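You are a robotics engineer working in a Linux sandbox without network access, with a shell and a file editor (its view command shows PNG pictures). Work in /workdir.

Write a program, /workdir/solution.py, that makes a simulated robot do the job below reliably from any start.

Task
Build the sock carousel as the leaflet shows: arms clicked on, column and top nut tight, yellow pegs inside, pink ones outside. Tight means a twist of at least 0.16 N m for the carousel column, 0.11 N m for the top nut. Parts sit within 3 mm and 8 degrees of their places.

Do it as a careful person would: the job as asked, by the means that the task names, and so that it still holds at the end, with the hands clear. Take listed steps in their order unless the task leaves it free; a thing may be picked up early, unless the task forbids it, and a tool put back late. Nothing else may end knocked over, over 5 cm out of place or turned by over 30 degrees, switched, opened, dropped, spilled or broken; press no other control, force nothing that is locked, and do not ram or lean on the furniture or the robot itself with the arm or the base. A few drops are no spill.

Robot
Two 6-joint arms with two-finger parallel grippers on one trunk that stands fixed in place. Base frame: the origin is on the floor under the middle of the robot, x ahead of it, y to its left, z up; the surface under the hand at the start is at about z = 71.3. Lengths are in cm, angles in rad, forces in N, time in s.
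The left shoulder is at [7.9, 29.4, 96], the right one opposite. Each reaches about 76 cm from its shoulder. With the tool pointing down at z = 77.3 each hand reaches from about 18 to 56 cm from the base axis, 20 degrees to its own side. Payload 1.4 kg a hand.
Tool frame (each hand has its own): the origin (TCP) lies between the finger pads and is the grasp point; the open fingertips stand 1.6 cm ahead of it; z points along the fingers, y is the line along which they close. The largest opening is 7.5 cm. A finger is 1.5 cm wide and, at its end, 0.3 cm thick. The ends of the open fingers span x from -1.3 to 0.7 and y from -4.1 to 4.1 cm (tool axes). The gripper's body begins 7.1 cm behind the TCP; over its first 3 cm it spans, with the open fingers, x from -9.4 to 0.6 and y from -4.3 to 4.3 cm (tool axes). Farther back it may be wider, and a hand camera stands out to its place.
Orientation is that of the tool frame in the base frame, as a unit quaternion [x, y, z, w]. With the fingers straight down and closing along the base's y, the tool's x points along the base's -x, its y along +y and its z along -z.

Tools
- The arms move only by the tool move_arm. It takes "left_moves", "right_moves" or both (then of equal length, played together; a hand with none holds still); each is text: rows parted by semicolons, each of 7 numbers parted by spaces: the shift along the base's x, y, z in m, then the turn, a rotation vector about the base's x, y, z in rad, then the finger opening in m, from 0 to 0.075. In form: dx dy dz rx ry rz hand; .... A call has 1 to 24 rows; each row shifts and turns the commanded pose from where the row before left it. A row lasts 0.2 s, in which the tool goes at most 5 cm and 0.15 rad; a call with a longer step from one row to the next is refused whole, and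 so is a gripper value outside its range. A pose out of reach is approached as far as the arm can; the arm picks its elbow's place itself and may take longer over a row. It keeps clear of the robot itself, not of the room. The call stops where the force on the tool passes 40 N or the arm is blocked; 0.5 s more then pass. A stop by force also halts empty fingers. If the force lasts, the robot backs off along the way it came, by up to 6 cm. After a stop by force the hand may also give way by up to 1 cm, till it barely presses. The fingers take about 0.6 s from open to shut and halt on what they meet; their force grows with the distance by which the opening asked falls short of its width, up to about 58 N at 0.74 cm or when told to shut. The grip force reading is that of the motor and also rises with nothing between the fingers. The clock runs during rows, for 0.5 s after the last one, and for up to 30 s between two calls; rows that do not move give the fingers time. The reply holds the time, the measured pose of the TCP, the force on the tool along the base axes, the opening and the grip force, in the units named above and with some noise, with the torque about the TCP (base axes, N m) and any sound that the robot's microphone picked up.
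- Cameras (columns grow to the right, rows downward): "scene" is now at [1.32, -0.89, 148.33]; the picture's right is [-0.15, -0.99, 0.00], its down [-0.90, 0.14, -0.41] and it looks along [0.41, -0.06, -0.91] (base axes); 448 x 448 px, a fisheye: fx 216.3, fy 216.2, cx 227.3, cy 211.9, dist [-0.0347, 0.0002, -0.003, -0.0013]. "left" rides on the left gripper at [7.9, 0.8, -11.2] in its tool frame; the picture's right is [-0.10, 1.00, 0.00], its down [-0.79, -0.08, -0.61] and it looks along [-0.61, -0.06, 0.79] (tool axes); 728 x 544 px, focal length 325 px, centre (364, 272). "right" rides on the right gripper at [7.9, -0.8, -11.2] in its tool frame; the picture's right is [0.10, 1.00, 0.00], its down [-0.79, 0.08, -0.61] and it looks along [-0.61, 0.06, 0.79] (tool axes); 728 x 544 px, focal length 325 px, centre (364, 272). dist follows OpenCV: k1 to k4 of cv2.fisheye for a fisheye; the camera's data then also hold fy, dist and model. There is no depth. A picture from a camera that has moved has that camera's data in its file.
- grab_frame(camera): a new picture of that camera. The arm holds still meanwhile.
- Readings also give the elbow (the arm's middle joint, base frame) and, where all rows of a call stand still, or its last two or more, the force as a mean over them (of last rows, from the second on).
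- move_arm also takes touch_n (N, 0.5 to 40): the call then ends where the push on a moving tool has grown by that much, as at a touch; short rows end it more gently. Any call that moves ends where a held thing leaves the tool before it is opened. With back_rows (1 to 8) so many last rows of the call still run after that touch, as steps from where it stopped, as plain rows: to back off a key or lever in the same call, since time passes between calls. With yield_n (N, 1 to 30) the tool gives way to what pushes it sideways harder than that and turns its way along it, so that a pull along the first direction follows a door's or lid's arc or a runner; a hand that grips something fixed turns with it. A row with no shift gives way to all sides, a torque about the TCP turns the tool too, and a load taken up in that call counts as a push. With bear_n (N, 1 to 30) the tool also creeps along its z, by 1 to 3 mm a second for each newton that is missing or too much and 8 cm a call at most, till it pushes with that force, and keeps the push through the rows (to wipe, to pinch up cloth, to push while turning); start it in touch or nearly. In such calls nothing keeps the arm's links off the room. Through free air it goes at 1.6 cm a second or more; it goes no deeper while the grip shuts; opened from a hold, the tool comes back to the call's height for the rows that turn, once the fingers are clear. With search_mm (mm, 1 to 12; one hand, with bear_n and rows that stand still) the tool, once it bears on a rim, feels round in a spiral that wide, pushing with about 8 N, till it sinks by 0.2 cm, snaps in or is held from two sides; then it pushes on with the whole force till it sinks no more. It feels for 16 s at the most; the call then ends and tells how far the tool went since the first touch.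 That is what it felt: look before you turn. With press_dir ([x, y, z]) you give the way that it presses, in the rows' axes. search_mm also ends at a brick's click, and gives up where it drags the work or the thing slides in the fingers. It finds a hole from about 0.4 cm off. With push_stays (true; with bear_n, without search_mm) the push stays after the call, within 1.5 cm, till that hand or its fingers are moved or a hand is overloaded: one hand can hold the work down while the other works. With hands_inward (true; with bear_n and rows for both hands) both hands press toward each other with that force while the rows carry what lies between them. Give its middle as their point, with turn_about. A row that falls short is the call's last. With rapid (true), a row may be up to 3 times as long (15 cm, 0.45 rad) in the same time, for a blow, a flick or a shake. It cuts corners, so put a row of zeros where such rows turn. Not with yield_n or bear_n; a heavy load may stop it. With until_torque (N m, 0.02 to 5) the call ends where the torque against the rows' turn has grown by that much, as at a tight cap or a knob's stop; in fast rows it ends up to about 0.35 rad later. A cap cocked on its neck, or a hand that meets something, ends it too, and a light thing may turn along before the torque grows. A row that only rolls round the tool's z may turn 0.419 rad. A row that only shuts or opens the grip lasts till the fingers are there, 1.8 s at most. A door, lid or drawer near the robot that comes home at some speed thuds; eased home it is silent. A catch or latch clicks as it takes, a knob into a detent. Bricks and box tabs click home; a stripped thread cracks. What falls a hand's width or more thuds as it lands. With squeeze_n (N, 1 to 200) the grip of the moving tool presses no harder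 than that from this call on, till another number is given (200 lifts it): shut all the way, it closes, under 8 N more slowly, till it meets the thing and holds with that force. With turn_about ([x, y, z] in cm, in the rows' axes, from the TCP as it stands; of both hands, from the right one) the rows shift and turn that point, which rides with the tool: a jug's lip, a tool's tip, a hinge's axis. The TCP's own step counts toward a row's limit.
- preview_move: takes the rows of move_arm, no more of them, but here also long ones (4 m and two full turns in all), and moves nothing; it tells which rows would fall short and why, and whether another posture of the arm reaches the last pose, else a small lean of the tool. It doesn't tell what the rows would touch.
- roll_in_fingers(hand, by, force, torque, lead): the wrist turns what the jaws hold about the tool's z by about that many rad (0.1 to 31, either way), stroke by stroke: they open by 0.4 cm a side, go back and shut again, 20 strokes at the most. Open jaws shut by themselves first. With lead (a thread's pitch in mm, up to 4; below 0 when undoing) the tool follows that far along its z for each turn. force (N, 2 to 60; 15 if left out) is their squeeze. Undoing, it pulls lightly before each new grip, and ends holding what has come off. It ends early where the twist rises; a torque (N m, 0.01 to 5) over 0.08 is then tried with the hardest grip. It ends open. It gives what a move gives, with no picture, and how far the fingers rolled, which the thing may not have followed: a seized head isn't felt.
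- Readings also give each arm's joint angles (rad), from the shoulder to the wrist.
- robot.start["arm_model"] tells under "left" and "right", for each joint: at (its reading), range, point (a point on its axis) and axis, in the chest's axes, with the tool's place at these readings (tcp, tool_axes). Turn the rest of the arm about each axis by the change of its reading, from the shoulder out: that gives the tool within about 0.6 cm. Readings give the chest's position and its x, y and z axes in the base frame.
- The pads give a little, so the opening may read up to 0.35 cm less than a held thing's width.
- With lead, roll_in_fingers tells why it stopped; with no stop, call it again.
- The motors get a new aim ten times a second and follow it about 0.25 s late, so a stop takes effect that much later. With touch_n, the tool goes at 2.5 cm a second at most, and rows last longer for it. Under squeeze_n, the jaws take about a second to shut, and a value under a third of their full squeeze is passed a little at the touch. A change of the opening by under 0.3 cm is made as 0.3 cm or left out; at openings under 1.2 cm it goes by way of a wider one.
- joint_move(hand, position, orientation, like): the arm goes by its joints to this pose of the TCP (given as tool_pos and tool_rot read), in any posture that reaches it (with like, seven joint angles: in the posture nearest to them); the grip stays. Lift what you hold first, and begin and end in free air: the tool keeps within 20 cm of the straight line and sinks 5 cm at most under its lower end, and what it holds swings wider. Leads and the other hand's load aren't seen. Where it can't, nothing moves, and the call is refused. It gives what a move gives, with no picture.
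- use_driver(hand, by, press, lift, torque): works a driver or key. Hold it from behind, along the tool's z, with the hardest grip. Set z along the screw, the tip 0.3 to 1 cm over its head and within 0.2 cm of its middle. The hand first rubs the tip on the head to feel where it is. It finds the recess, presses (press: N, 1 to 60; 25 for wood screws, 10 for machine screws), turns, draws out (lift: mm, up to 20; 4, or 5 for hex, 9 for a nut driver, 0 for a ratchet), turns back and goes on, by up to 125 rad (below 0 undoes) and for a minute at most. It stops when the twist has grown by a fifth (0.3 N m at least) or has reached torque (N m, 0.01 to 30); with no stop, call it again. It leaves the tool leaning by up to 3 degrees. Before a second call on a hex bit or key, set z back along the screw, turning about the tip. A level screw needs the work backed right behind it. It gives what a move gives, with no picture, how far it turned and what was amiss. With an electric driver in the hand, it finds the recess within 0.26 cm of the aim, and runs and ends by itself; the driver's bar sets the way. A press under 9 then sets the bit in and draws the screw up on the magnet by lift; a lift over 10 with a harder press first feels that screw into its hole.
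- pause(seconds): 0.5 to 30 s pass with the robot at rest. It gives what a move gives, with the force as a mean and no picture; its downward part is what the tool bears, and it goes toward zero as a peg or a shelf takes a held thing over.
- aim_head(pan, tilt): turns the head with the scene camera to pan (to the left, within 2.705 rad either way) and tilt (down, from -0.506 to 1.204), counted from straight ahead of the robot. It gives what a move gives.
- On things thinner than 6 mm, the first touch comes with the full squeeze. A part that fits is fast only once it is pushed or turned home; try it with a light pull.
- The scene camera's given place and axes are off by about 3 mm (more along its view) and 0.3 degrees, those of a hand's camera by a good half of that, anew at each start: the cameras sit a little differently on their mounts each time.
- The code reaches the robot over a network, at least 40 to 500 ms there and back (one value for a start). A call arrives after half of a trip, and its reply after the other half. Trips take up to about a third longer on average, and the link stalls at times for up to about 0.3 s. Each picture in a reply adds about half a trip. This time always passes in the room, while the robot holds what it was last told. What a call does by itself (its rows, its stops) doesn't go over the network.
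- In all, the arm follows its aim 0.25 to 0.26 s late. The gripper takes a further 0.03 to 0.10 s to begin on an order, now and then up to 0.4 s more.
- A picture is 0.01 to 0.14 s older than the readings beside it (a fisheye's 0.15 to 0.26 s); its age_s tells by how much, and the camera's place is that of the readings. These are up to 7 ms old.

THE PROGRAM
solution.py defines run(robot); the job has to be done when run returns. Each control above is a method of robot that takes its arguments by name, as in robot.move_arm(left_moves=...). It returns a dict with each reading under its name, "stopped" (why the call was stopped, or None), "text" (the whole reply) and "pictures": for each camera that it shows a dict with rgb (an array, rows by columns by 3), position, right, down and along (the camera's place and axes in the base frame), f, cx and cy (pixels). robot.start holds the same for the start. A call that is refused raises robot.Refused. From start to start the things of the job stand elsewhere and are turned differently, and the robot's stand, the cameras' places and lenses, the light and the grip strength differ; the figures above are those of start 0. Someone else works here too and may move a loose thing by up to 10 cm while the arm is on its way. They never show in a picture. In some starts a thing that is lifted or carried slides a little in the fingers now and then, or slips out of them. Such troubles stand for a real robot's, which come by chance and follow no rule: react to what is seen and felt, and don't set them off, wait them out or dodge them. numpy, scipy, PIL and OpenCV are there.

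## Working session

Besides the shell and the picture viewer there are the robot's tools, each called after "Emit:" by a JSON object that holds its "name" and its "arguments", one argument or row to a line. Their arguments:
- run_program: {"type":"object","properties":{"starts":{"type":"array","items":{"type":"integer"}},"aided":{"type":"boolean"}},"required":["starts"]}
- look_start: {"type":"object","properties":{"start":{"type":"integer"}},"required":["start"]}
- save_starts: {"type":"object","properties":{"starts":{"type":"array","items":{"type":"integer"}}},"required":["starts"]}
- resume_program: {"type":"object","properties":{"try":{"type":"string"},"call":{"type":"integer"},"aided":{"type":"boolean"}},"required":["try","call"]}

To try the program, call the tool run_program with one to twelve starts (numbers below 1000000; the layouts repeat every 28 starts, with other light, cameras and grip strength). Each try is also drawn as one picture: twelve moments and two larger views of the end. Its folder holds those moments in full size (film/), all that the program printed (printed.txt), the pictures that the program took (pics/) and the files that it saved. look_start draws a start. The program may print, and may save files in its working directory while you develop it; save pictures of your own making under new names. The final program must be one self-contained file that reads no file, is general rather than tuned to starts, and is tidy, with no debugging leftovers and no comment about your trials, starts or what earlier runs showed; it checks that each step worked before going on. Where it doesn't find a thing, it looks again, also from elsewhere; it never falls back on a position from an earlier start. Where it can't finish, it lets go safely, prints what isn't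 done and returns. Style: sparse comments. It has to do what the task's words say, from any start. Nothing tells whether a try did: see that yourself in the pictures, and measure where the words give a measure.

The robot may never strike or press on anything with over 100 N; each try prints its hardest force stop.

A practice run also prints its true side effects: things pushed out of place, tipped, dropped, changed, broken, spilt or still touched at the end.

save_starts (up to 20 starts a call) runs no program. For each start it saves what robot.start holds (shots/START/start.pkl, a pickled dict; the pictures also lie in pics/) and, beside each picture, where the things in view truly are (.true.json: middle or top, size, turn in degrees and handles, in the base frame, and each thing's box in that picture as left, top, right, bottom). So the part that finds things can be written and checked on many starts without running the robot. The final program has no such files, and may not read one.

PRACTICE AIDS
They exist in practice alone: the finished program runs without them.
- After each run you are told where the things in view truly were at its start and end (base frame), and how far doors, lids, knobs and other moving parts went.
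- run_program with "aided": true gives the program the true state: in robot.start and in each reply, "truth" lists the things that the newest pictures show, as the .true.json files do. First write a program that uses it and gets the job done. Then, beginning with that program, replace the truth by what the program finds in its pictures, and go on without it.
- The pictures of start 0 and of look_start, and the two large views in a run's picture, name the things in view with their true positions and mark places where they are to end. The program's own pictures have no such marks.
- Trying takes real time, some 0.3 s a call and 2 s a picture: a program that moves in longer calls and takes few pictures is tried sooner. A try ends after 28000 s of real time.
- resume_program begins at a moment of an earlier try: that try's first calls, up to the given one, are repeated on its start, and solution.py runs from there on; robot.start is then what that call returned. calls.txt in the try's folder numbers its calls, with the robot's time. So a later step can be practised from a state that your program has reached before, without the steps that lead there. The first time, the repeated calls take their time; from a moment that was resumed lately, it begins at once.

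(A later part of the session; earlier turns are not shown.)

```bash
cd /workdir && cat dev/src/g_job.py
```

```text
# ---------------------------------------------------------------- the job

def tool_pose(at, facing, tilt=0.0, roll=0.0):
    """Fingers down, leaning their tips by tilt toward the heading facing, and rolled about themselves."""
    return pose(at) @ about(Z, facing) @ about(Y, PI - tilt) @ about(Z, roll)


PARKED = np.array([-1.2, -0.15, 1.8, 1.49, 0, 0])


class Workplace:
    def __init__(self, robot):
        self.robot, self.random = robot, np.random.default_rng(1)
        self.hands = [Hand(robot, name) for name in ('left', 'right')]
        self.carousel, self.tight, self.doubt = None, set(), 0
        for hand in self.hands:
            hand.anchor()
            hand.swing(np.r_[hand.aim[0], PARKED[1:]], self.parking(hand))
        robot.aim_head(pan=-0.15, tilt=0.95)
        self.room = Room(self.overview())
        self.ground = Heights.ground(self.room, self.hands)
        self.map = Map(self.room, self.hands)

    def overview(self):
        plan = plan_view(self.robot.grab_frame(camera='scene')['pictures']['scene'])
        plan.view = View(None, None, None, plan.camera)
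        return plan

    def loose(self, kind):
        return kind.count - (self.carousel.count(kind) if self.carousel else 0)

    @staticmethod
    def parking(hand):
        return PARKED * [hand.side, 1, 1, 1, 1, 1]

    def heights(self, *without):
        bodies = [(BERTH if part.kind in PEGS.values() and part.upright and part.frame[2, 3] < TABLE + 0.3 else part.kind.shape,
                   part.frame) for part in self.map.parts if part not in without]
        return Heights(self.ground, bodies + (self.carousel.bodies() if self.carousel else []))

    @staticmethod
    def route(hand, goal, points, heights, margin):
        """Stops on a free way to goal: straight if it can be, else over higher or drawn-in postures."""
        def clear(a, b):
            path = hand.paced(a, b, 1.5)
            need = np.full(len(path), margin)
            need[:4], need[-4:] = min(margin, ends.get(id(a), margin)), min(margin, ends.get(id(b), margin))
            return (heights.arm_clearance(hand, path, points) >= np.maximum(need, MARGINS[0])).all()

        def above(joints):
            lifted = [hand.joints_for(shifted(hand.tool(joints), rise * Z)) for rise in (4, 9, 15)]
            raised = [joints - [0, bend, 0, 0, 0, 0] for bend in (0.15, 0.35)]
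            drawn = [np.r_[joints[0], lift, 1.55, 1.3, 0, joints[5]] for lift in (0.1, -0.3)]
            return [joints] + [stop for stop in lifted + raised + drawn if hand.leeway(stop) > 0.02 and clear(joints, stop)]
        start = hand.joints.copy()
        ends = {id(joints): float(heights.arm_clearance(hand, joints[None], points)[0]) for joints in (start, goal)}
        if clear(start, goal):
            return [goal]
        pairs = [(a, b) for b in above(goal) for a in above(start)]
        for a, b in sorted(pairs, key=lambda ab: length(ab[0] - start) + length(ab[0] - ab[1]) + length(ab[1] - goal)):
            if clear(a, b):
                return [stop for stop in (a, b) if stop is not start and stop is not goal] + [goal]
        return None

    def park(self, hands):
        for hand in hands:
            if np.abs(hand.aim - self.parking(hand)).max() > 0.15:
                self.go(hand, self.parking(hand))
            hand.anchored = False

    def travel(self, hand, goal, opening=None):
        self.park([other for other in self.hands if other is not hand])
        self.go(hand, goal, opening)

    def go(self, hand, goal, opening=None):
        if hand.leeway(goal) < -0.02:
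            raise Trouble('the %s arm does not reach so far' % hand.name)
        if not hand.anchored:
            hand.anchor()
        hand.leads, heights, points = hand.usual_leads, self.heights(), hand.points()
        if opening is not None:
            points = hand_points(min(opening, WIDE))
            swept = np.vstack([hand_points(width) for width in np.linspace(hand.width, min(opening, WIDE), 6)])
            for _ in range(3):
                if heights.clearance(carry(hand.here, swept)) < 0.6:
                    hand.lift(2.5)
        stops = next(filter(None, (self.route(hand, goal, points, heights, margin) for margin in (2.0, 1.0, 0.6))), None)
        if not stops:
            raise NoWay('no free way for the %s arm' % hand.name)
        if not hand.swing(*stops, opening=opening):
            raise Trouble('the %s arm was stopped: %s' % (hand.name, hand.reply['stopped']))

    def take_in(self, picture, slack):
        scene = picture.covered(self.carousel.pieces() if self.carousel else [], 0.2)
        blocks = detect(scene, self.room, slack, [BLOCK], [])
        known = [block for block in blocks if block.score > 0.7] or self.map.sure(BLOCK) * (slack < 1)
        behind = scene.covered([(BLOCK.shape, block.frame) for block in known], 0)
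        kinds = [kind for kind in KINDS[:-1] if self.loose(kind)]
        strays = [kind for kind in kinds if slack < 1
                  and sum(part.merit > 0.75 and not part.perched for part in self.map.of(kind)) < self.loose(kind)]
        self.map.absorb(scene, detect(behind, self.room, slack, kinds, strays) + blocks, slack)
        self.map.adjust()
        self.map.prune(self.loose)
        return scene

    def scan(self, hand):
        known = sum(view.arm is hand and len(view.notes) > 1 for view in self.map.views)
        return self.take_in(hand.look(), 1.0 if known < 2 else 0.6 if known < 5 else 0.25)

    def look_from(self, hand, joints):
        try:
            self.travel(hand, joints)
        except NoWay:
            return
        self.scan(hand)

    def viewpoints(self, hand, spots, weights, size):
        """Free postures that look toward these spots, and which of the spots each one shows."""
        rng = self.random
        aims = rng.choice(spots, size, p=weights / weights.sum()) + rng.normal(size=(size, 3)) * [4, 4, 0]
        tools = (tool_pose(aims, heading(aims - hand.shoulder[:3, 3]), rng.uniform(-0.15, 0.95, size))
                 @ about(X, rng.normal(0, 0.25, size)) @ about(Z, rng.uniform(-1.7, 1.7, size))
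                 @ pose(np.outer(rng.uniform(11, 20, size), -Z)))
        joints = hand.joints_for(tools)
        joints = joints[(hand.leeway(joints) > 0.06) & (tools[:, 2, 3] > TABLE + 10)]
        joints = joints[self.heights().arm_clearance(hand, joints + [0, 0.06, 0, 0, 0, 0], hand_points(WIDE)) >= 2]
        local = carry(inverse(hand.camera(joints, 0.0, hand.errors)), spots)
        across, down = (local[..., k] / np.maximum(local[..., 2], 0.1) for k in (0, 1))
        return joints, (np.abs(across) < 0.9) & (down > -0.7) & (down < -0.05) & (local[..., 2] < 33)

    def survey(self, hand, count):
        """Looks at the table from varied postures, chosen to show many parts and to tell the arm's errors apart."""
        looks = np.array([part.looks for part in self.map.parts], float)
        joints, shows = self.viewpoints(hand, np.array([part.middle for part in self.map.parts]), 1 + 0 * looks, 1500)
        trials = hand.errors + np.vstack([np.zeros(len(ERROR_SPREAD)), np.diag(ERROR_SPREAD) * 1e-3])
        cameras = hand.camera(joints[:, None], 0.0, trials)
        slopes = gap(cameras[:, 1:], cameras[:, :1]) * 1e3 * [1, 1, 1, 25, 25, 25] / 0.15
        slopes *= (np.minimum(shows.sum(1), 4)[:, None, None] / 4) ** 2
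        known, chosen = np.eye(len(ERROR_SPREAD)), []
        for _ in range(count):
            gain = np.linalg.slogdet(np.eye(6) + np.swapaxes(slopes, 1, 2) @ np.linalg.inv(known) @ slopes)[1]
            best = np.argmax(gain + shows @ (1.5 / (1 + looks) ** 2))
            known, looks = known + slopes[best] @ slopes[best].T, looks + shows[best]
            chosen.append(best)
        for step in range(count):
            best = min(chosen, key=lambda k: -shows[k].sum() if step < 2 else length(joints[k] - hand.aim))
            chosen.remove(best)
            self.look_from(hand, joints[best])

    def search(self, kind, count, looks):
        """Looks round the table until so many parts of this kind are known, first where the head sees their colour."""
        if len(self.map.sure(kind)) >= count:
            return True
        self.park(self.hands)
        plan = self.take_in(self.overview(), 0.3)
        plan = plan.covered([(part.kind.shape, part.frame) for part in self.map.parts if part.looks and part.merit > 0.5], 0.7)
        spots = box_points((10, -85, TABLE + 1), (85, 45, TABLE + 1), 2.5)
        spots = spots[self.room.holds(spots, 0.5)]
        colour = cv2.blur(np.float32(plan.masks[kind.colour] & plan.free & ~plan.draw(LEAFLET, self.room.leaflet)), (17, 17))
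        weights = 0.004 + colour[plan.index(spots)]
        for hand in self.hands:
            weights += 0.03 * np.exp(-(length((spots - hand.last_held)[:, :2]) / 12) ** 2)
        for part in self.map.of(kind):
            weights += 0.3 * (part not in self.map.sure(kind)) * np.exp(-(length((spots - part.middle)[:, :2]) / 3) ** 2)
        for _ in range(looks):
            options = [(hand, *view) for hand in self.hands for view in zip(*self.viewpoints(hand, spots, weights, 300))]
            hand, joints, shows = max(options, key=lambda option: option[2] @ weights)
            self.look_from(hand, joints)
            weights[shows] *= 0.35
            trace('search', kind.name, len(self.map.sure(kind)), count)
            if len(self.map.sure(kind)) >= count:
                return True
        return False

    @staticmethod
    def access(hand, frames, grips, heights, picking, rise=4.0):
        """For each grip, the cost of the best of these part poses (inf if none can be served), and that pose."""
        tools = (frames[:, None] @ grips.frames).reshape(-1, 4, 4)
        ways = -6 * tools[:, :3, 2] if picking else np.tile(rise * Z, (len(tools), 1))
        joints = hand.joints_for(shifted(tools[:, None], ways[:, None] * np.array([[0], [0.25], [0.6], [1]])))
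        leeway = hand.leeway(joints).min(1).reshape(len(frames), -1)
        joints = joints.reshape(*leeway.shape, 4, 6)
        guess = 0.04 / np.maximum(leeway, 1e-3) + 0.1 * (joints[..., 0, 4:] ** 2).sum(-1) + 0.1 / (joints[..., 2].min(-1) - 0.3) ** 2
        for failure in hand.failures:
            guess += 6 * np.exp(-(length(joints[..., 0, :] - failure) / 0.3) ** 2)
        guess[leeway < 0.015] = np.inf
        if picking or not grips.widths.any():
            guess += 2.5 * (heights.clearance(carry(tools, SIGHT_LINES)) == 0).reshape(guess.shape)
        costs = np.full(len(grips.widths), np.inf)
        chosen = np.zeros(len(costs), int)
        for k, opening in enumerate(grips.openings(1.8 if picking else 1.1)):
            points = hand_points(opening, pad_points(grips.widths[k]))
            order = np.argsort(guess[:, k])[:np.isfinite(guess[:, k]).sum()]
            order = order[heights.clearance(carry(tools.reshape(*leeway.shape, 4, 4)[order, k], points)) > 0]
            for batch in np.array_split(order, len(order) // 6 + 1):
                if len(batch) and guess[batch[0], k] + 0.15 < costs[k]:
                    room = heights.arm_clearance(hand, joints[batch, k], points).min(1)
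                    total = np.where(room > 0, guess[batch, k] + 0.3 / (room + 0.05), np.inf)
                    if total.min() < costs[k]:
                        costs[k], chosen[k] = total.min(), batch[total.argmin()]
        return costs, frames[chosen]

    def free_spots(self, heights, radius):
        """Places on the table with room round them, those in easy reach of both arms first."""
        room = cv2.distanceTransform(np.uint8(heights.top <= TABLE), cv2.DIST_L2, 5)[::5, ::5] * heights.STEP
        spots = np.c_[np.argwhere(room > -1) * 5 * heights.STEP + heights.CORNER, np.full(room.size, TABLE)]
        reach = np.array([length((spots - hand.shoulder[:3, 3])[:, :2]) for hand in self.hands])
        score = np.minimum(room.ravel(), radius + 4) - 0.2 * np.abs(reach.min(0) - 36) - 0.1 * reach.max(0)
        score -= 0.5 * np.maximum(0, 28 - spots[:, 0])
        score[(room.ravel() < radius + 0.5) | (reach.min(0) > 56) | ~self.room.holds(spots, radius + 1.5)] = -np.inf
        chosen = []
        while np.isfinite(score.max()) and len(chosen) < 14:
            chosen.append(spots[score.argmax()])
            score[length(spots - chosen[-1]) < 5] = -np.inf
        return chosen

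    def stages(self, kind, source, heights):
        """Poses in which a part from source can be set down on the way: standing, or lying as it does."""
        here = point(source, kind.shape.middle)
        rests = [rest for rest, _, _ in kind.rests if rest[2, 2] > 0.9 or abs(rest[2, :3] @ source[2, :3]) > 0.7]
        spots = self.free_spots(heights, 2.5) + [here] * bool(self.room.holds(here, 3))
        shape = cloud(kind.shape, 0.8)
        for spot in spots:
            for rest in rests:
                upright = rest[2, 2] > 0.9
                for yaw in yaws(1 if upright and kind in (COLUMN, HUB, NUT) else 12, 2 * PI)[:6 if upright and kind.fold == 2 else 12]:
                    frame = lying_at(kind, rest, yaw, spot)
                    points = carry(frame, shape)
                    if heights.clearance(points + 0.2 * Z) >= 1 and self.room.holds(points, 1.5).all():
                        yield frame

    def pick_costs(self, hand, part, grips, heights):
        """Like access; a peg or a lying column may also be gripped askew, since the pads turn it true."""
        sources, levels = variants(part.kind, part.frame), np.round(point(grips.frames, 0.9 * Z)[:, 2]) * (not part.upright)
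        costs, chosen = self.access(hand, sources, grips, heights, True)
        fees = (1.5, 4, 9)[:2 + part.upright] if part.kind in PEGS.values() else (5, 7) * (part.kind is COLUMN and not part.upright)
        for (turn, fee), level in product(zip((0.35, 0.55, 0.75), fees), set(levels[grips.widths < 5])):
            if (costs + grips.costs).min() > fee + 1:
                rows, pivot = np.flatnonzero((levels == level) & (grips.widths < 5)), point(part.frame, level * Z)
                frames = np.vstack([pose(pivot, side * turn * Z) @ pose(-pivot) @ sources for side in (-1, 1)])
                askew, turned = self.access(hand, frames, grips[rows], heights, True)
                better = askew + fee < costs[rows]
                costs[rows[better]], chosen[rows[better]] = askew[better] + fee, turned[better]
        return costs, chosen

    def direct(self, part, ends, heights):
        """The moves that take a part straight to one of the ends, which are moves without a source."""
        for hand in self.hands:
            own = [end for end in ends if end.hand is hand]
            if own:
                grips = sum((end.grip for end in own[1:]), own[0].grip)
                for end, cost, source in zip(own, *self.pick_costs(hand, part, grips, heights)):
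                    if np.isfinite(cost):
                        yield replace(end, cost=end.cost + cost, part=part, source=source)

    def holds_on(self, part, heights):
        """For each hand, the best grips that it can take on a part where it lies, with their costs and sources."""
        grips = PEG_CARRIES if part.kind in PEGS.values() and part.upright else CARRIES[part.kind]
        for hand in self.hands:
            costs, sources = self.pick_costs(hand, part, grips, heights)
            order = np.argsort(costs + grips.costs)[:min(10, np.isfinite(costs).sum())]
            if len(order):
                yield hand, grips[order], (costs + grips.costs)[order], sources[order]

    def detours(self, part, onward):
        """Moves that set a part down elsewhere; onward gives the cost of going on from a pose."""
        kind, heights = part.kind, self.heights(part)
        holds = list(self.holds_on(part, heights))
        stages = list(self.stages(kind, part.frame, heights)) if holds else []
        moves, fee = [], DETOUR - 0.3 + 3 * (kind in PEGS.values())
        for index in self.random.permutation(len(stages))[:150]:
            options = []
            for hand, grips, costs, sources in holds:
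                down, targets = self.access(hand, variants(kind, stages[index]), grips, heights, False)
                k = np.argmin(costs + 2 * down)
                options.append(Move(fee + costs[k] + 2 * down[k], part, hand, grips[[k]], sources[k], targets[k]))
            move = min(options, key=lambda option: option.cost)
            if np.isfinite(move.cost):
                moves.append(replace(move, cost=move.cost + onward(move.target)))
            if sum(move.cost < FAR for move in moves) >= 10:
                break
        return moves

    def remoteness(self, place):
        return abs(min(length((place - hand.shoulder[:3, 3])[:2]) for hand in self.hands) - 42)

    def drags(self, part, heights):
        """Moves that slide a part over the table with the shut fingertips; a peg is laid down by that."""
        if part.kind not in HANDLES or not part.upright or part.perched:
            return
        body, points = carry(part.frame, cloud(part.kind.shape, 0.8)) + 0.2 * Z, hand_points(0)
        ways = outward(yaws(18, 2 * PI))[:, None] * np.arange(1, 13)[:, None]
        swept = body + ways[:, :, None]
        free = (heights.clearance(swept) >= np.minimum(0.1 * np.arange(1, 13), 0.6)) & self.room.holds(swept, 0).all(-1)
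        for hand, handle in product(self.hands, HANDLES[part.kind]):
            grips = handle.grips
            for spot in carry(part.frame, handle.spots):
                behind = ways[:, 0] @ unit((part.middle - spot) * (X + Y))
                rows = np.flatnonzero(free[:, 2] & (behind > (0.9 if handle.hooks else -2)))
                if not len(rows) or length((spot - hand.shoulder[:3, 3])[:2]) > 79:
                    continue
                costs, sources = self.access(hand, pose(spot) @ about(Z, yaws(24, 2 * PI)), grips, heights, False)
                for k in np.argsort(costs + grips.costs)[:min(2, np.isfinite(costs).sum())]:
                    joints = hand.joints_for(shifted(sources[k] @ grips.frames[k], ways[rows] - 0.4 * handle.hooks * Z))
                    room = np.minimum.accumulate(heights.arm_clearance(hand, joints, points) * free[rows], 1)
                    for row, step in np.argwhere(room > 0):
                        if step + 1 in handle.spans:
                            cost = handle.cost + costs[k] + grips.costs[k] + 0.3 / (room[row, step] + 0.05)
                            cost += (1 - handle.share) * (3 - behind[rows[row]] + self.random.random())
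                            target = shifted(sources[k], ways[rows[row], step])
                            yield Move(cost, part, hand, grips[[k]], sources[k], target, handle=handle)

    def shifts(self, part, onward):
        """The most promising drags, with the cost of going on."""
        best = {}
        for move in sorted(self.drags(part, self.heights(part)), key=lambda option: -option.cost):
            best[tuple(np.round(move.way, 1))] = move
        moves = sorted(best.values(), key=lambda move: move.cost + 0.3 * self.remoteness(part.middle + move.way))
        return [replace(move, cost=move.cost + onward(shifted(part.frame, move.way))) for move in moves[:24]]

    def outlook(self, part):
        """A function that tells how hard the part is to grip in a pose, once all is gone but the finished carousel."""
        heights = Heights(self.ground, [(ENVELOPE, self.carousel.frame)] + [(BLOCK.shape, block.frame) for block in self.map.of(BLOCK)])
        return lambda frame: min((costs[0] for _, _, costs, _ in self.holds_on(replace(part, frame=frame), heights)), default=FAR)

    def clearings(self, part):
        """Moves that take a neighbour out of the way of a part that no hand can get at."""
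        def is_free(*gone):
            heights = self.heights(part, *gone)
            return any(self.holds_on(part, heights)) or any(
                self.remoteness(part.middle + move.way) < self.remoteness(part.middle) - 2 for move in self.drags(part, heights))
        blockers = [other for other in self.map.parts if other is not part and other.kind in GRIPS
                    and length(other.middle - part.middle) < 24]
        if not is_free(*blockers):
            return []
        for other in sorted(blockers, key=lambda other: -length(other.middle - part.middle)):
            if is_free(*(rest for rest in blockers if rest is not other)):
                blockers.remove(other)
        moves = []
        for other in blockers:
            outlook = self.outlook(other)
            moves += self.detours(other, lambda frame: outlook(frame) + max(0, 22 - length(frame[:3, 3] - part.middle)))
        return moves


DETOUR, SPIN, FAR = 2.0, 1.2, 30.0
BERTH = Shape().solid(*rounded_box((1.4, 1.1, 1.0), 0.6, PEG_TOP - 0.65))
ENVELOPE = Shape().solid(ring(11.3, 0), ring(11.3, 15))
```

```bash
cd /workdir && cat dev/src/e_space.py dev/src/f_hand.py
```

```text
# ---------------------------------------------------------------- free space

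def skin(solid, sides, spacing):
    """Points over the side faces of a lofted solid."""
    levels, points = solid.reshape(-1, sides, 3), []
    for low, high in zip(levels, levels[1:]):
        for outline in np.linspace(low, high, int(np.ceil(abs(high[0, 2] - low[0, 2]) / spacing)) + 1):
            for a, b in zip(outline, np.roll(outline, -1, 0)):
                points.append(np.linspace(a, b, int(np.ceil(length(b - a) / spacing)), endpoint=False))
    points = np.vstack(points)
    return points[np.unique(np.round(points / (0.4 * spacing)), axis=0, return_index=True)[1]]


def cloud(shape, spacing):
    return np.vstack([skin(solid, (solid[:, 2] == solid[0, 2]).sum(), spacing) for solid in shape.solids])


def box_points(low, high, spacing):
    ticks = [np.linspace(a, b, int(np.ceil((b - a) / spacing)) + 1) for a, b in zip(low, high)]
    points = np.stack(np.meshgrid(*ticks), -1).reshape(-1, 3)
    return points[((points == low) | (points == high)).any(1)]


FINGER_POINTS = {side: np.vstack([skin(solid, 4, spacing) for solid, spacing in zip(finger.solids, (0.6, 0.8, 1.1, 1.6))])
                 for side, finger in FINGERS.items()}
BODY_POINTS = np.vstack([box_points((-10.3, -5, -8.6), (0.6, 5, -5.9), 1.7),
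                         carry(pose([8.6, 0, -12], -0.66 * Y), box_points((-1.25, -2.1, -1.25), (1.25, 2.1, 1.25), 1.4)),
                         np.linspace((-1, 0, -13), (7, 0, -12), 6),
                         *[ring(3.2, z, 8) - 4.4 * X for z in (-11, -14, -17)]])
MOTOR_POINTS = box_points((-10.5, -3.2, -4.5), (3.2, 3.2, 2.3), 3.5)
GUARDED_POINTS = np.vstack([(9.6, 0, -11.5), *(np.linspace((0.2, 3.9 * side, 1.3), (x, 6 * side, -6.3), 4)
                                               for side in (-1, 1) for x in (0.3, -8.9))])
SIGHT_LINES = np.linspace([(7.9, 0, -17), (7.9, 0, -13.6)], (1.5, 0, -2), 14).reshape(-1, 3)
BALL = 4 * np.array([X, -X, Y, -Y, -Z])
WIDE = 7.5
TRUNK = np.array([16.2, 43.5, 86.5])
CHEST = Shape().solid(oblong(15.6, 42, 0), oblong(15.6, 42, 85.3))
MARGINS = (0.1, 0.3, 0.6, 1.0, 2.0)


def hand_points(opening, *more):
    return np.vstack([points + side * opening / 2 * Y for side, points in FINGER_POINTS.items()] + [BODY_POINTS, *more])


def pad_points(opening):
    return np.vstack([points[points[:, 1] == 0][::2] + side * opening / 2 * Y for side, points in FINGER_POINTS.items()])


class Heights:
    """The height of whatever stands on each spot, widened by each of MARGINS."""
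    STEP, CORNER, SIZE = 0.2, np.array([-20.0, -95.0]), (600, 900)

    def __init__(self, ground, bodies=()):
        self.top = ground.copy()
        for shape, frame in bodies:
            for solid in shape.solids:
                points = carry(frame, solid)
                cells = (points[:, :2] - self.CORNER) / self.STEP
                low = np.floor(cells.min(0)).astype(int).clip(0, np.array(self.SIZE) - 1)
                patch = self.top[low[0]:int(cells[:, 0].max()) + 2, low[1]:int(cells[:, 1].max()) + 2]
                mask = np.zeros(patch.shape, np.uint8)
                if mask.size:
                    cv2.fillConvexPoly(mask, cv2.convexHull(np.int32((cells - low)[:, ::-1] * 16)), 1, cv2.LINE_8, 4)
                    patch[mask > 0] = np.maximum(patch[mask > 0], points[:, 2].max())
        self.layers = np.array([cv2.dilate(self.top, cv2.getStructuringElement(
            cv2.MORPH_ELLIPSE, (2 * int(margin / self.STEP + 0.1) + 1,) * 2)) for margin in MARGINS])

    @classmethod
    def ground(cls, room, arms):
        spots = np.dstack(np.meshgrid(*map(np.arange, cls.SIZE), indexing='ij')) * cls.STEP + cls.CORNER
        table, sheet = ((spots - frame[:2, 3]) @ frame[:2, :2] for frame in (room.table, room.leaflet))
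        top = np.where((table[..., 0] < room.low[0] - 8) | (table[..., 1] > room.high[1] + 2), TABLE + 5, TABLE)
        leaning = (sheet[..., 0] > -0.4) & (sheet[..., 1] > -LEAFLET_HALF - 0.5)
        slope = TABLE + np.minimum(0.7 + LEAFLET_TOP / LEAFLET_DEPTH * sheet[..., 0], 30)
        top[leaning] = np.maximum(top, slope)[leaning]
        top[(table[..., 0] > room.high[0] - 0.5) | (table[..., 1] < room.low[1] + 0.5)] = 250
        top[(np.abs(spots) < TRUNK[:2]).all(-1)] = TRUNK[2]
        for arm in arms:
            top[length(spots - arm.shoulder[:2, 3]) < 6] = 100
        top[length(spots) < 7] = 250
        return np.float32(top)

    def clearance(self, points):
        """The largest of MARGINS by which a set of points keeps clear, or 0; over the last two axes."""
        cells = np.round((points[..., :2] - self.CORNER) / self.STEP).astype(int).clip(0, np.array(self.SIZE) - 1)
        index, best = cells[..., 0] * self.SIZE[1] + cells[..., 1], np.zeros(points.shape[:-2])
        for margin, layer in zip(MARGINS, self.layers):
            top = layer.ravel()[index]
            need = np.where(top > TABLE, margin, min(margin, 0.1))
            best[(points[..., 2] > top + need).all(-1)] = margin
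        return best

    def arm_clearance(self, arm, joints, points):
        """Like clearance, for a whole arm. The robot also refuses poses that meet its trunk by its own reckoning."""
        links, allowed = arm.links(np.nan_to_num(joints)), arm.leeway(joints) > 0
        limbs = [carry(links[3], BALL)] + [point(links[2], share * FOREARM * Z)[..., None, :] + BALL for share in (0.4, 0.7)]
        every = np.concatenate([carry(links[-1], points), carry(links[4], MOTOR_POINTS)] + limbs, -2)
        if (links[-1][..., 0, 3] < 34).any():
            allowed &= (np.abs(carry(arm.read_tool(np.nan_to_num(joints)), GUARDED_POINTS)) > TRUNK + [1, 1, 0.5]).any(-1).all(-1)
        return self.clearance(every) * allowed


# ---------------------------------------------------------------- ways to hold a part

@dataclass
class Grips:
    """Tool poses in a part's frame, with the width held and the lean away from straight above."""
    frames: np.ndarray
    widths: np.ndarray
    leans: np.ndarray
    costs: np.ndarray

    def __getitem__(self, index):
        return Grips(self.frames[index], self.widths[index], self.leans[index], self.costs[index])

    def __add__(self, other):
        return Grips(*map(np.concatenate, zip(vars(self).values(), vars(other).values())))

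    def leaning(self, least, most):
        return self[np.abs(np.degrees(self.leans) - (least + most) / 2) < (most - least) / 2 + 0.5]

    def openings(self, play):
        return np.minimum(self.widths + play * (self.widths > 0), WIDE)


def pinches(place, width, leans, floor=-9.0, pad=(-0.2, 0, 0.7), turn=0.0, cost=0.0):
    """Grips that put a spot of the pads on place; the fingertips stay above floor."""
    leans = np.radians(leans)
    frames = pose(place, turn * Z) @ about(Y, PI - leans) @ pose(-np.array(pad))
    frames[:, 2, 3] += np.maximum(0, floor - carry(frames, FINGERS[1].solids[0])[..., 2].min(1))
    return Grips(frames, np.full(len(leans), width), leans, cost + 0.5 * leans ** 2)


def touches(leans, rolls):
    """Grips that put the lowest spot of the shut fingertips on the origin."""
    leans, rolls = np.radians(list(product(leans, rolls))).T
    frames = about(Y, PI - leans) @ about(Z, rolls)
    tips = carry(frames, oblong(0.57, 0.3, 1.6, -0.13))
    share = np.exp(-20 * tips[..., 2:])
    frames[:, :3, 3] = -(share * tips).sum(1) / share.sum(1)
    return Grips(frames, 0 * leans, leans, 0.5 * leans ** 2)


def lying_pinches(leans, turn, z=4.65, widths=(1.98, 1.38), cost=0.0):
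    """Fingertip grips on a peg that lies on either of its sides; with no turn they point toward its tip."""
    grips = []
    for (rest, _, _), width in zip(PEG_RESTS[1:], widths):
        frame = shifted(lying_at(PEGS['pink'], rest, 0, np.zeros(3)), -TABLE * Z)
        grips.append(pinches(point(frame, z * Z) * (X + Y), width, leans, 0.2, TIPS, heading(-frame[:3, 2]) + turn, cost))
        grips[-1].frames = inverse(frame) @ grips[-1].frames
    return grips[0] + grips[1]


def variants(kind, frame):
    """The poses that are the same to a gripper."""
    return frame @ about(Z, yaws(1 if kind is ARM else 2 if kind in PEGS.values() else 36, 2 * PI))


FLAT_LEANS = [-30, -15, 0, 10, 20, 30, 40, 46, 52, 57]
PEG_LEANS = [-30, -15, 0, 10, 20, 30, 40, 50, 60]
SIDE_LEANS = [side * lean for side in (-1, 1) for lean in (30, 40, 50, 60, 68, 75, 90, 102, 115, 130)]
CROSS_LEANS = [side * lean for side in (-1, 1) for lean in (50, 70, 90, 110, 130)]
TIPS = (-0.1, 0, 1.2)
PEG_GRIPS = (pinches((0, 0, 4.8), 1.38, PEG_LEANS, PEG_NECK + 0.35)
             + pinches((0, 0, 4.8), 1.98, PEG_LEANS, PEG_NECK + 0.35, turn=PI / 2, cost=2.5))
PEG_GRIPS.costs += np.minimum(4 * (PEG_GRIPS.leans - 0.25) ** 2, 2.5)
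COLUMN_GRIPS = pinches((0, 0, 7.0), 2.85, [0], pad=(0, 0, 0.8)) + pinches((0, 0, 5.5), 2.85, SIDE_LEANS, pad=(-0.4, 0, 0.6))
HUB_GRIPS, NUT_GRIPS = pinches((0, 0, 0.5), 5.8, FLAT_LEANS, 0.2), pinches((0, 0, 1.0), 2.85, FLAT_LEANS, 0.5)
ARM_GRIPS = pinches((PIN_HOLE + 0.2, 0, 0.5), 1.8, FLAT_LEANS, 0.2)
REVERSE_GRIPS = pinches((PIN_HOLE + 0.8, 0, 0.5), 1.8, FLAT_LEANS, 0.2, turn=PI, cost=0.9)
RAISING = lying_pinches([-32, -27], PI) + lying_pinches([42, 47, 52, 57], 0, cost=5)
# grips for fitting a part: the camera sees both the part and its slot
GRIPS = {COLUMN: COLUMN_GRIPS.leaning(0, 90), HUB: HUB_GRIPS.leaning(0, 57), NUT: NUT_GRIPS.leaning(0, 57),
         ARM: ARM_GRIPS.leaning(-30, 52) + REVERSE_GRIPS.leaning(0, 52),
         **dict.fromkeys(PEGS.values(), PEG_GRIPS.leaning(-15, 60) + lying_pinches([-32, -27], PI, cost=3))}
# grips for moving a part about on the table
CARRIES = {COLUMN: sum((pinches((0, 0, z), 2.85, CROSS_LEANS, pad=TIPS, cost=0.7) for z in (2.2, 4.5, 6.8)), COLUMN_GRIPS),
           HUB: HUB_GRIPS + pinches((-0.9, 0, 0.7), 5.65, FLAT_LEANS[-4:], 0.2, TIPS, cost=0.7),
           NUT: NUT_GRIPS + pinches((-0.3, 0, 1.5), 2.75, FLAT_LEANS[-6:] + [62], 0.5, TIPS, cost=0.7),
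           ARM: sum([pinches((x, 0, 0.5), 1.8, FLAT_LEANS[1::2], 0.2, turn=turn) for x in (-1.5, 1, 3.8) for turn in (0, PI)]
                    + [pinches((4.3 * side, 0, 0.6), 1.8, FLAT_LEANS[-4:], 0.2, TIPS, PI * (side > 0), 0.7) for side in (-1, 1)],
                    ARM_GRIPS + REVERSE_GRIPS),
           **dict.fromkeys(PEGS.values(), RAISING + lying_pinches([0, 25], 0) + lying_pinches([0, 25, 47, 57], PI)
                           + lying_pinches([0, 20, 35, 47, 57], PI / 2, PEG_TOP / 2, (PEG_TOP, PEG_TOP), 3))}
PEG_CARRIES = sum((pinches((0, 0, 4.95), width, [59, 63, 66], PEG_NECK, TIPS, turn, 1 + turn / 2)
                   for width, turn in ((1.38, 0), (1.98, PI / 2))), replace(PEG_GRIPS, costs=0.3 * PEG_GRIPS.costs))
TOUCHES = touches([0], [0]) + touches([15, 30, 40, 46, 52], [0, -60, 60])
LONG_TOUCHES = TOUCHES + touches([46, 52, 57], [-90, 90])
FLAT_TOUCHES = LONG_TOUCHES + touches([65, 72, 79], [-90, -60, 60, 90])
STRADDLES = pinches((2, 0, 0.2), 2.4, [-15, 0, 15, 30, 45]) + pinches((2, 0, 0.2), 2.4, [-15, 0, 15, 30, 45], turn=PI)


@dataclass
class Handle:
    """Where and how the shut fingertips drag a part, by how much at most, and the share of their way that it follows."""
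    spots: np.ndarray
    grips: Grips
    spans: tuple
    share: float = 1.0
    push: float = 2.5
    hooks: bool = False
    cost: float = 3.0


HANDLES = {HUB: [Handle(np.array([HUB_TOP * Z]), TOUCHES, (3, 6, 9, 12)), Handle(ring(0.9, HUB_TOP + 0.3, 6), LONG_TOUCHES, (3,), 0.6)],
           NUT: [Handle(ring(2.0, NUT_TOP - 0.4, 12), LONG_TOUCHES, (3, 6), push=0.8, hooks=True),
                 Handle(ring(0.7, NUT_TOP, 8), LONG_TOUCHES, (3,), 0.4)],
           ARM: [Handle(np.outer(list(PEG_HOLES.values()), X) + ARM_TOP * Z, TOUCHES, (3, 6, 9, 12))],
           **dict.fromkeys(PEGS.values(), [Handle(np.array([PEG_TOP * Z]), FLAT_TOUCHES, (6,), push=1.5, cost=15)])}


@dataclass
class Move:
    """Carrying a part with one grip from source to target; index is its slot, unless it is only set down again."""
    cost: float
    part: Part
    hand: 'Hand'
    grip: Grips
    source: np.ndarray
    target: np.ndarray
    index: int = None
    spin: float = 0.0
    handle: Handle = None

    @property
    def way(self):
        return self.handle.share * (self.target - self.source)[:3, 3]


# ---------------------------------------------------------------- moving a hand

FRICTION = np.array([0.0075, 0.019, 0.011, 0.0095, 0.0125, 0.0125])
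STIFFNESS = np.array([70, 70, 60, 10, 10, 10])
PLAY = np.array([0.003, 0.003, 0.002, 0.002, 0.003, 0.003])
SCATTER = np.array([0.0018, 0.004, 0.0035, 0.003, 0.002, 0.0015])
SHOULDER = np.eye(6)[1]
JOINT_SETS = np.array(list(np.ndindex((2,) * 6)))[1:]


def jacobian(joints):
    """How each joint moves the tool, in cm and rad."""
    frames = chain(joints)
    axes = np.stack([frame[..., :3, :3] @ axis for frame, axis in zip(frames, AXES)], -2)
    arms = np.stack([frames[-1][..., :3, 3] - frame[..., :3, 3] for frame in frames[:-1]], -2)
    return np.swapaxes(np.concatenate([np.cross(axes, arms), axes], -1), -1, -2)


def bend(joints, force):
    """The lead with which the soft joints make the tool press with this force."""
    return np.asarray(force) / 100 @ jacobian(joints)[..., :3, :] / STIFFNESS


@dataclass
class Load:
    """A part in the fingers; seat is its pose in the tool frame, taken is that pose as of the pick or the last slip."""
    kind: Kind
    seat: np.ndarray
    taken: np.ndarray
    width: float
    move: Move

    @property
    def points(self):
        return carry(self.seat, cloud(self.kind.shape, 0.8))


class Hand(Linkage):
    """One arm in motion. Its joints stop short of their aim, so the aim runs ahead by a lead for each direction."""

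    def __init__(self, robot, name):
        super().__init__(name, robot.start)
        self.robot, self.told, self.anchored, self.heard = robot, WIDE, False, ''
        self.reading, self.gears = np.zeros(6), np.zeros(6)
        self.load, self.last_held, self.failures = None, np.full(3, -100.0), []
        self.note(robot.start)
        self.aim = self.reading
        self.leads = self.usual_leads = np.array([-FRICTION, FRICTION])

    def note(self, reply):
        self.reply = reply
        self.heard += str(reply.get('heard') or '')
        self.read(self.from_reading(reply[self.name + '_joint angles']), read_pose(reply, self.name))
        self.width = reply[self.name + '_gripper_width']
        self.force = np.array(reply.get(self.name + '_mean force', reply[self.name + '_wrist_force']))
        self.torque = np.array(reply[self.name + '_torque'])
        if self.load:
            self.last_held = self.here[:3, 3]

    def read(self, joints, tool):
        """Joins the rounded readings of the joints and of the tool, and follows the play in the gears."""
        scale = np.array([1 / 0.006] * 3 + [1 / 0.0006] * 3)
        rows = np.vstack([jacobian(joints) * scale[:, None], np.eye(6) / 0.0006])
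        joints = joints + np.linalg.lstsq(rows, np.r_[gap(tool, self.read_tool(joints)) * scale, np.zeros(6)], None)[0]
        self.gears, self.reading = (self.gears + (joints - self.reading) / PLAY).clip(-1, 1), joints

    @property
    def joints(self):
        return self.reading + self.errors[24:] * self.gears

    @property
    def here(self):
        return self.tool(self.joints)

    def look(self):
        shot = self.robot.grab_frame(camera=self.name)['pictures'][self.name]
        self.read(self.reading, camera_pose(shot) @ inverse(self.mount))
        return self.develop(shot)

    def develop(self, shot):
        camera = self.here @ self.lens()
        grey = shot['rgb'][470:530, 280:460].reshape(-1, 3).mean(0)
        picture = Picture(shot['rgb'], camera, shot['f'], (shot['cx'] - 0.5, shot['cy'] - 0.5), grey)
        picture.view = View(self, self.reading, self.gears, camera)
        picture.cover_hand(self.here, self.width)
        return picture

    def send(self, aims, opening=None, **options):
        """Plays the aims as rows; tells whether all of them ran."""
        self.told = self.told if opening is None else min(opening, WIDE)
        while len(aims):
            stops = np.vstack([self.aim, aims])
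            tools = self.read_tool(stops)
            steps = gap(tools[1:], tools[:-1]) / (3 if options.get('rapid') else 1)
            counts = np.maximum(length(steps[:, :3]) / 4.5, length(steps[:, 3:]) / 0.14).astype(int) + 2
            aims = np.vstack([np.linspace(a, b, count)[1:] for a, b, count in zip(stops, stops[1:], counts)])
            batch, aims = np.vstack([self.aim, aims[:24]]), aims[24:]
            tools = self.read_tool(batch)
            rows = gap(tools[1:], tools[:-1]) * [0.01, 0.01, 0.01, 1, 1, 1]
            text = '; '.join(' '.join('%.6f' % value for value in (*row, self.told / 100)) for row in rows)
            self.aim = batch[-1]
            self.note(self.robot.move_arm(**{self.name + '_moves': text}, **options))
            if self.reply['stopped']:
                self.aim, self.anchored = self.reading, False
                return False
            if 'out of reach' in self.reply['text']:
                self.anchor()
        return True

    def lead_along(self, path, slack=0.0015):
        aims, aim, at = [], self.joints + (self.aim - self.joints).clip(*self.leads), self.joints
        for stop in path:
            moves = np.abs(stop - at) > slack
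            aim = np.where(moves, stop + np.where(stop > at, self.leads[1], self.leads[0]), aim)
            at = np.where(moves, stop, at)
            aims.append(aim)
        return np.array(aims)

    def follow(self, path, push=0.0, opening=None, way=-Z, **options):
        """Takes the tool along a path of joints, pressing along way with push; the fingers move first."""
        aims = np.clip(self.lead_along(path) + bend(path, push * way), self.low, self.high)
        if opening is not None and abs(min(opening, WIDE) - self.told) > 0.05:
            aims = np.vstack([self.aim, aims])
        return self.send(aims, opening, **options)

    def paced(self, start, end, pace):
        tools = self.read_tool(np.linspace(start, end, 9))
        steps = gap(tools[1:], tools[:-1])
        count = 8 * max(length(steps[:, :3]).max() / pace, length(steps[:, 3:]).max() / (0.03 * pace + 0.005))
        return np.linspace(start, end, int(count) + 2)[1:]

    def swing(self, *stops, pace=4.0, **options):
        stops = [self.joints, *stops]
        return self.follow(np.vstack([self.paced(a, b, pace) for a, b in zip(stops, stops[1:])]), **options)

    def line(self, target, pace):
        """Joints that take the tool straight toward target, as far as the arm reaches."""
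        start = self.tool(self.joints)
        step = gap(target, start)
        count = int(max(length(step[:3]) / pace, length(step[3:]) / 0.12)) + 1
        path = self.joints_for(nudge(start, np.outer(np.arange(count + 1) / count, step)))
        path = path[np.cumprod(self.leeway(path) > -0.02) > 0]
        return path[1:] if len(path) > 1 else self.joints[None]

    def slide(self, target, pace=1.5, **options):
        return self.follow(self.line(target, pace), **options)

    def lift(self, height, pace=1.5):
        """Straight up as far as the arm reaches, and the rest by the shoulder."""
        path = self.line(shifted(self.here, height * Z), pace)
        rest = (height + (self.here - self.tool(path[-1]))[2, 3]) / self.slopes(UPRIGHT)[2, 1]
        self.follow(np.vstack([path, self.paced(path[-1], path[-1] + rest * SHOULDER, pace)]))

    def stay(self, rows, opening=None, **options):
        return self.send(np.tile(self.aim, (rows, 1)), opening, **options)

    def relax(self):
        """Takes the strain off the joints, so that nothing springs when the fingers open."""
        self.send(np.tile(self.joints + self.leads.mean(0), (2, 1)))

    def step_to(self, goal, least=0.0015):
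        """A short step in free air, from which the leads are learnt. No aim stays where its joint is about to slip."""
        start, goal = self.joints, goal.clip(self.low + FRICTION, self.high - FRICTION)
        aims = self.lead_along(np.vstack([self.paced(start, goal, 0.8), goal, goal]), least)
        rest = goal + (aims[-1] - goal).clip(*(self.leads + np.outer([0.4, -0.4], FRICTION)))
        if not self.send(np.vstack([aims, rest]).clip(self.low, self.high)):
            raise Trouble('the %s hand has met something' % self.name)
        if 'out of reach' not in self.reply['text']:
            sent, moved = (np.outer([-1, 1], end - start) > least for end in (goal, self.joints))
            leads = self.leads + 0.6 * (goal - self.joints).clip(-0.01, 0.01) * sent
            self.leads = leads.clip(np.outer([-1.4, 0.6], FRICTION) - 0.007, np.outer([-0.6, 1.4], FRICTION) + 0.007)
            self.usual_leads = self.usual_leads + 0.12 * (self.leads - self.usual_leads) * (sent & moved)

    def settle(self, target, within=0.1, tries=4):
        goal = self.line(target, 2.0)[-1]
        for _ in range(tries):
            miss = gap(self.tool(goal), self.here)
            if length(miss[:3]) + 4 * length(miss[3:]) > within + 0.02:
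                self.step_to(goal)

    def slopes(self, tip):
        """How each joint moves a frame that rides on the tool."""
        return lever(self.here[:3, :3] @ tip[:3, 3]) @ both(self.base(self.errors)[:3, :3]) @ jacobian(self.joints)

    def miss(self, tip, rim, hover, weights):
        """How far tip is from hovering over rim so that the shoulder alone lowers it in, weighted along rim's axes."""
        way = self.slopes(tip)[:3, 1] / self.slopes(tip)[2, 1]
        weight = weights @ both(rim[:3, :3]).T
        weight[:, 2] -= weight[:, :2] @ way[:2] * bool(hover)
        return weight @ gap(shifted(rim, hover * way), self.here @ tip), weight @ self.slopes(tip)

    def trim(self, *aim, tries=4):
        """Takes out the miss with those joints that do it most exactly."""
        for _ in range(tries):
            miss, slopes = self.miss(*aim)
            if length(miss) < 0.8:
                break
            steps = np.linalg.pinv(slopes * JOINT_SETS[:, None]) @ miss
            left = ((steps @ slopes.T - miss) ** 2).sum(1) + JOINT_SETS @ (length(slopes.T) * SCATTER) ** 2
            self.step_to(self.joints + steps[left.argmin()], 1e-4)

    def dip(self, tip, depth):
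        """Lowers tip by the shoulder alone."""
        self.follow(self.joints - np.outer([0.5, 1, 1], depth / self.slopes(tip)[2, 1] * SHOULDER))

    def land(self, target):
        """Lowers the tool through target step by step until the load bears on something; gives its height over target."""
        for height in np.arange((self.here - target)[2, 3] - 0.3, -1.3, -0.3):
            before = self.here
            self.slide(shifted(target, height * Z))
            trace('   land', height, (self.here - target)[2, 3], self.force)
            if (before - self.here)[2, 3] < 0.12 and (self.here - target)[2, 3] > height + 0.35 * (height > 0.1):
                break
        self.relax()
        return (self.here - target)[2, 3]

    def points(self):
        return hand_points(self.width, self.load.points) if self.load else hand_points(self.width)

    def holds(self):
        return bool(self.load) and -0.5 < self.width - self.load.width < 0.35

    def check_load(self):
        if not self.holds():
            raise Trouble('the %s is not held properly' % self.load.kind.name)

    def anchor(self):
        """Makes the aim known again after the robot has moved it by itself."""
        tool = self.read_tool(self.reading)
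        self.aim, self.anchored = self.reading, False
        with suppress(self.robot.Refused):
            self.note(self.robot.joint_move(hand=self.name, position=list(tool[:3, 3]), like=list(self.to_reading(self.aim)),
                                            orientation=list(Rotation.from_matrix(tool[:3, :3]).as_quat())))
            self.anchored = True
```

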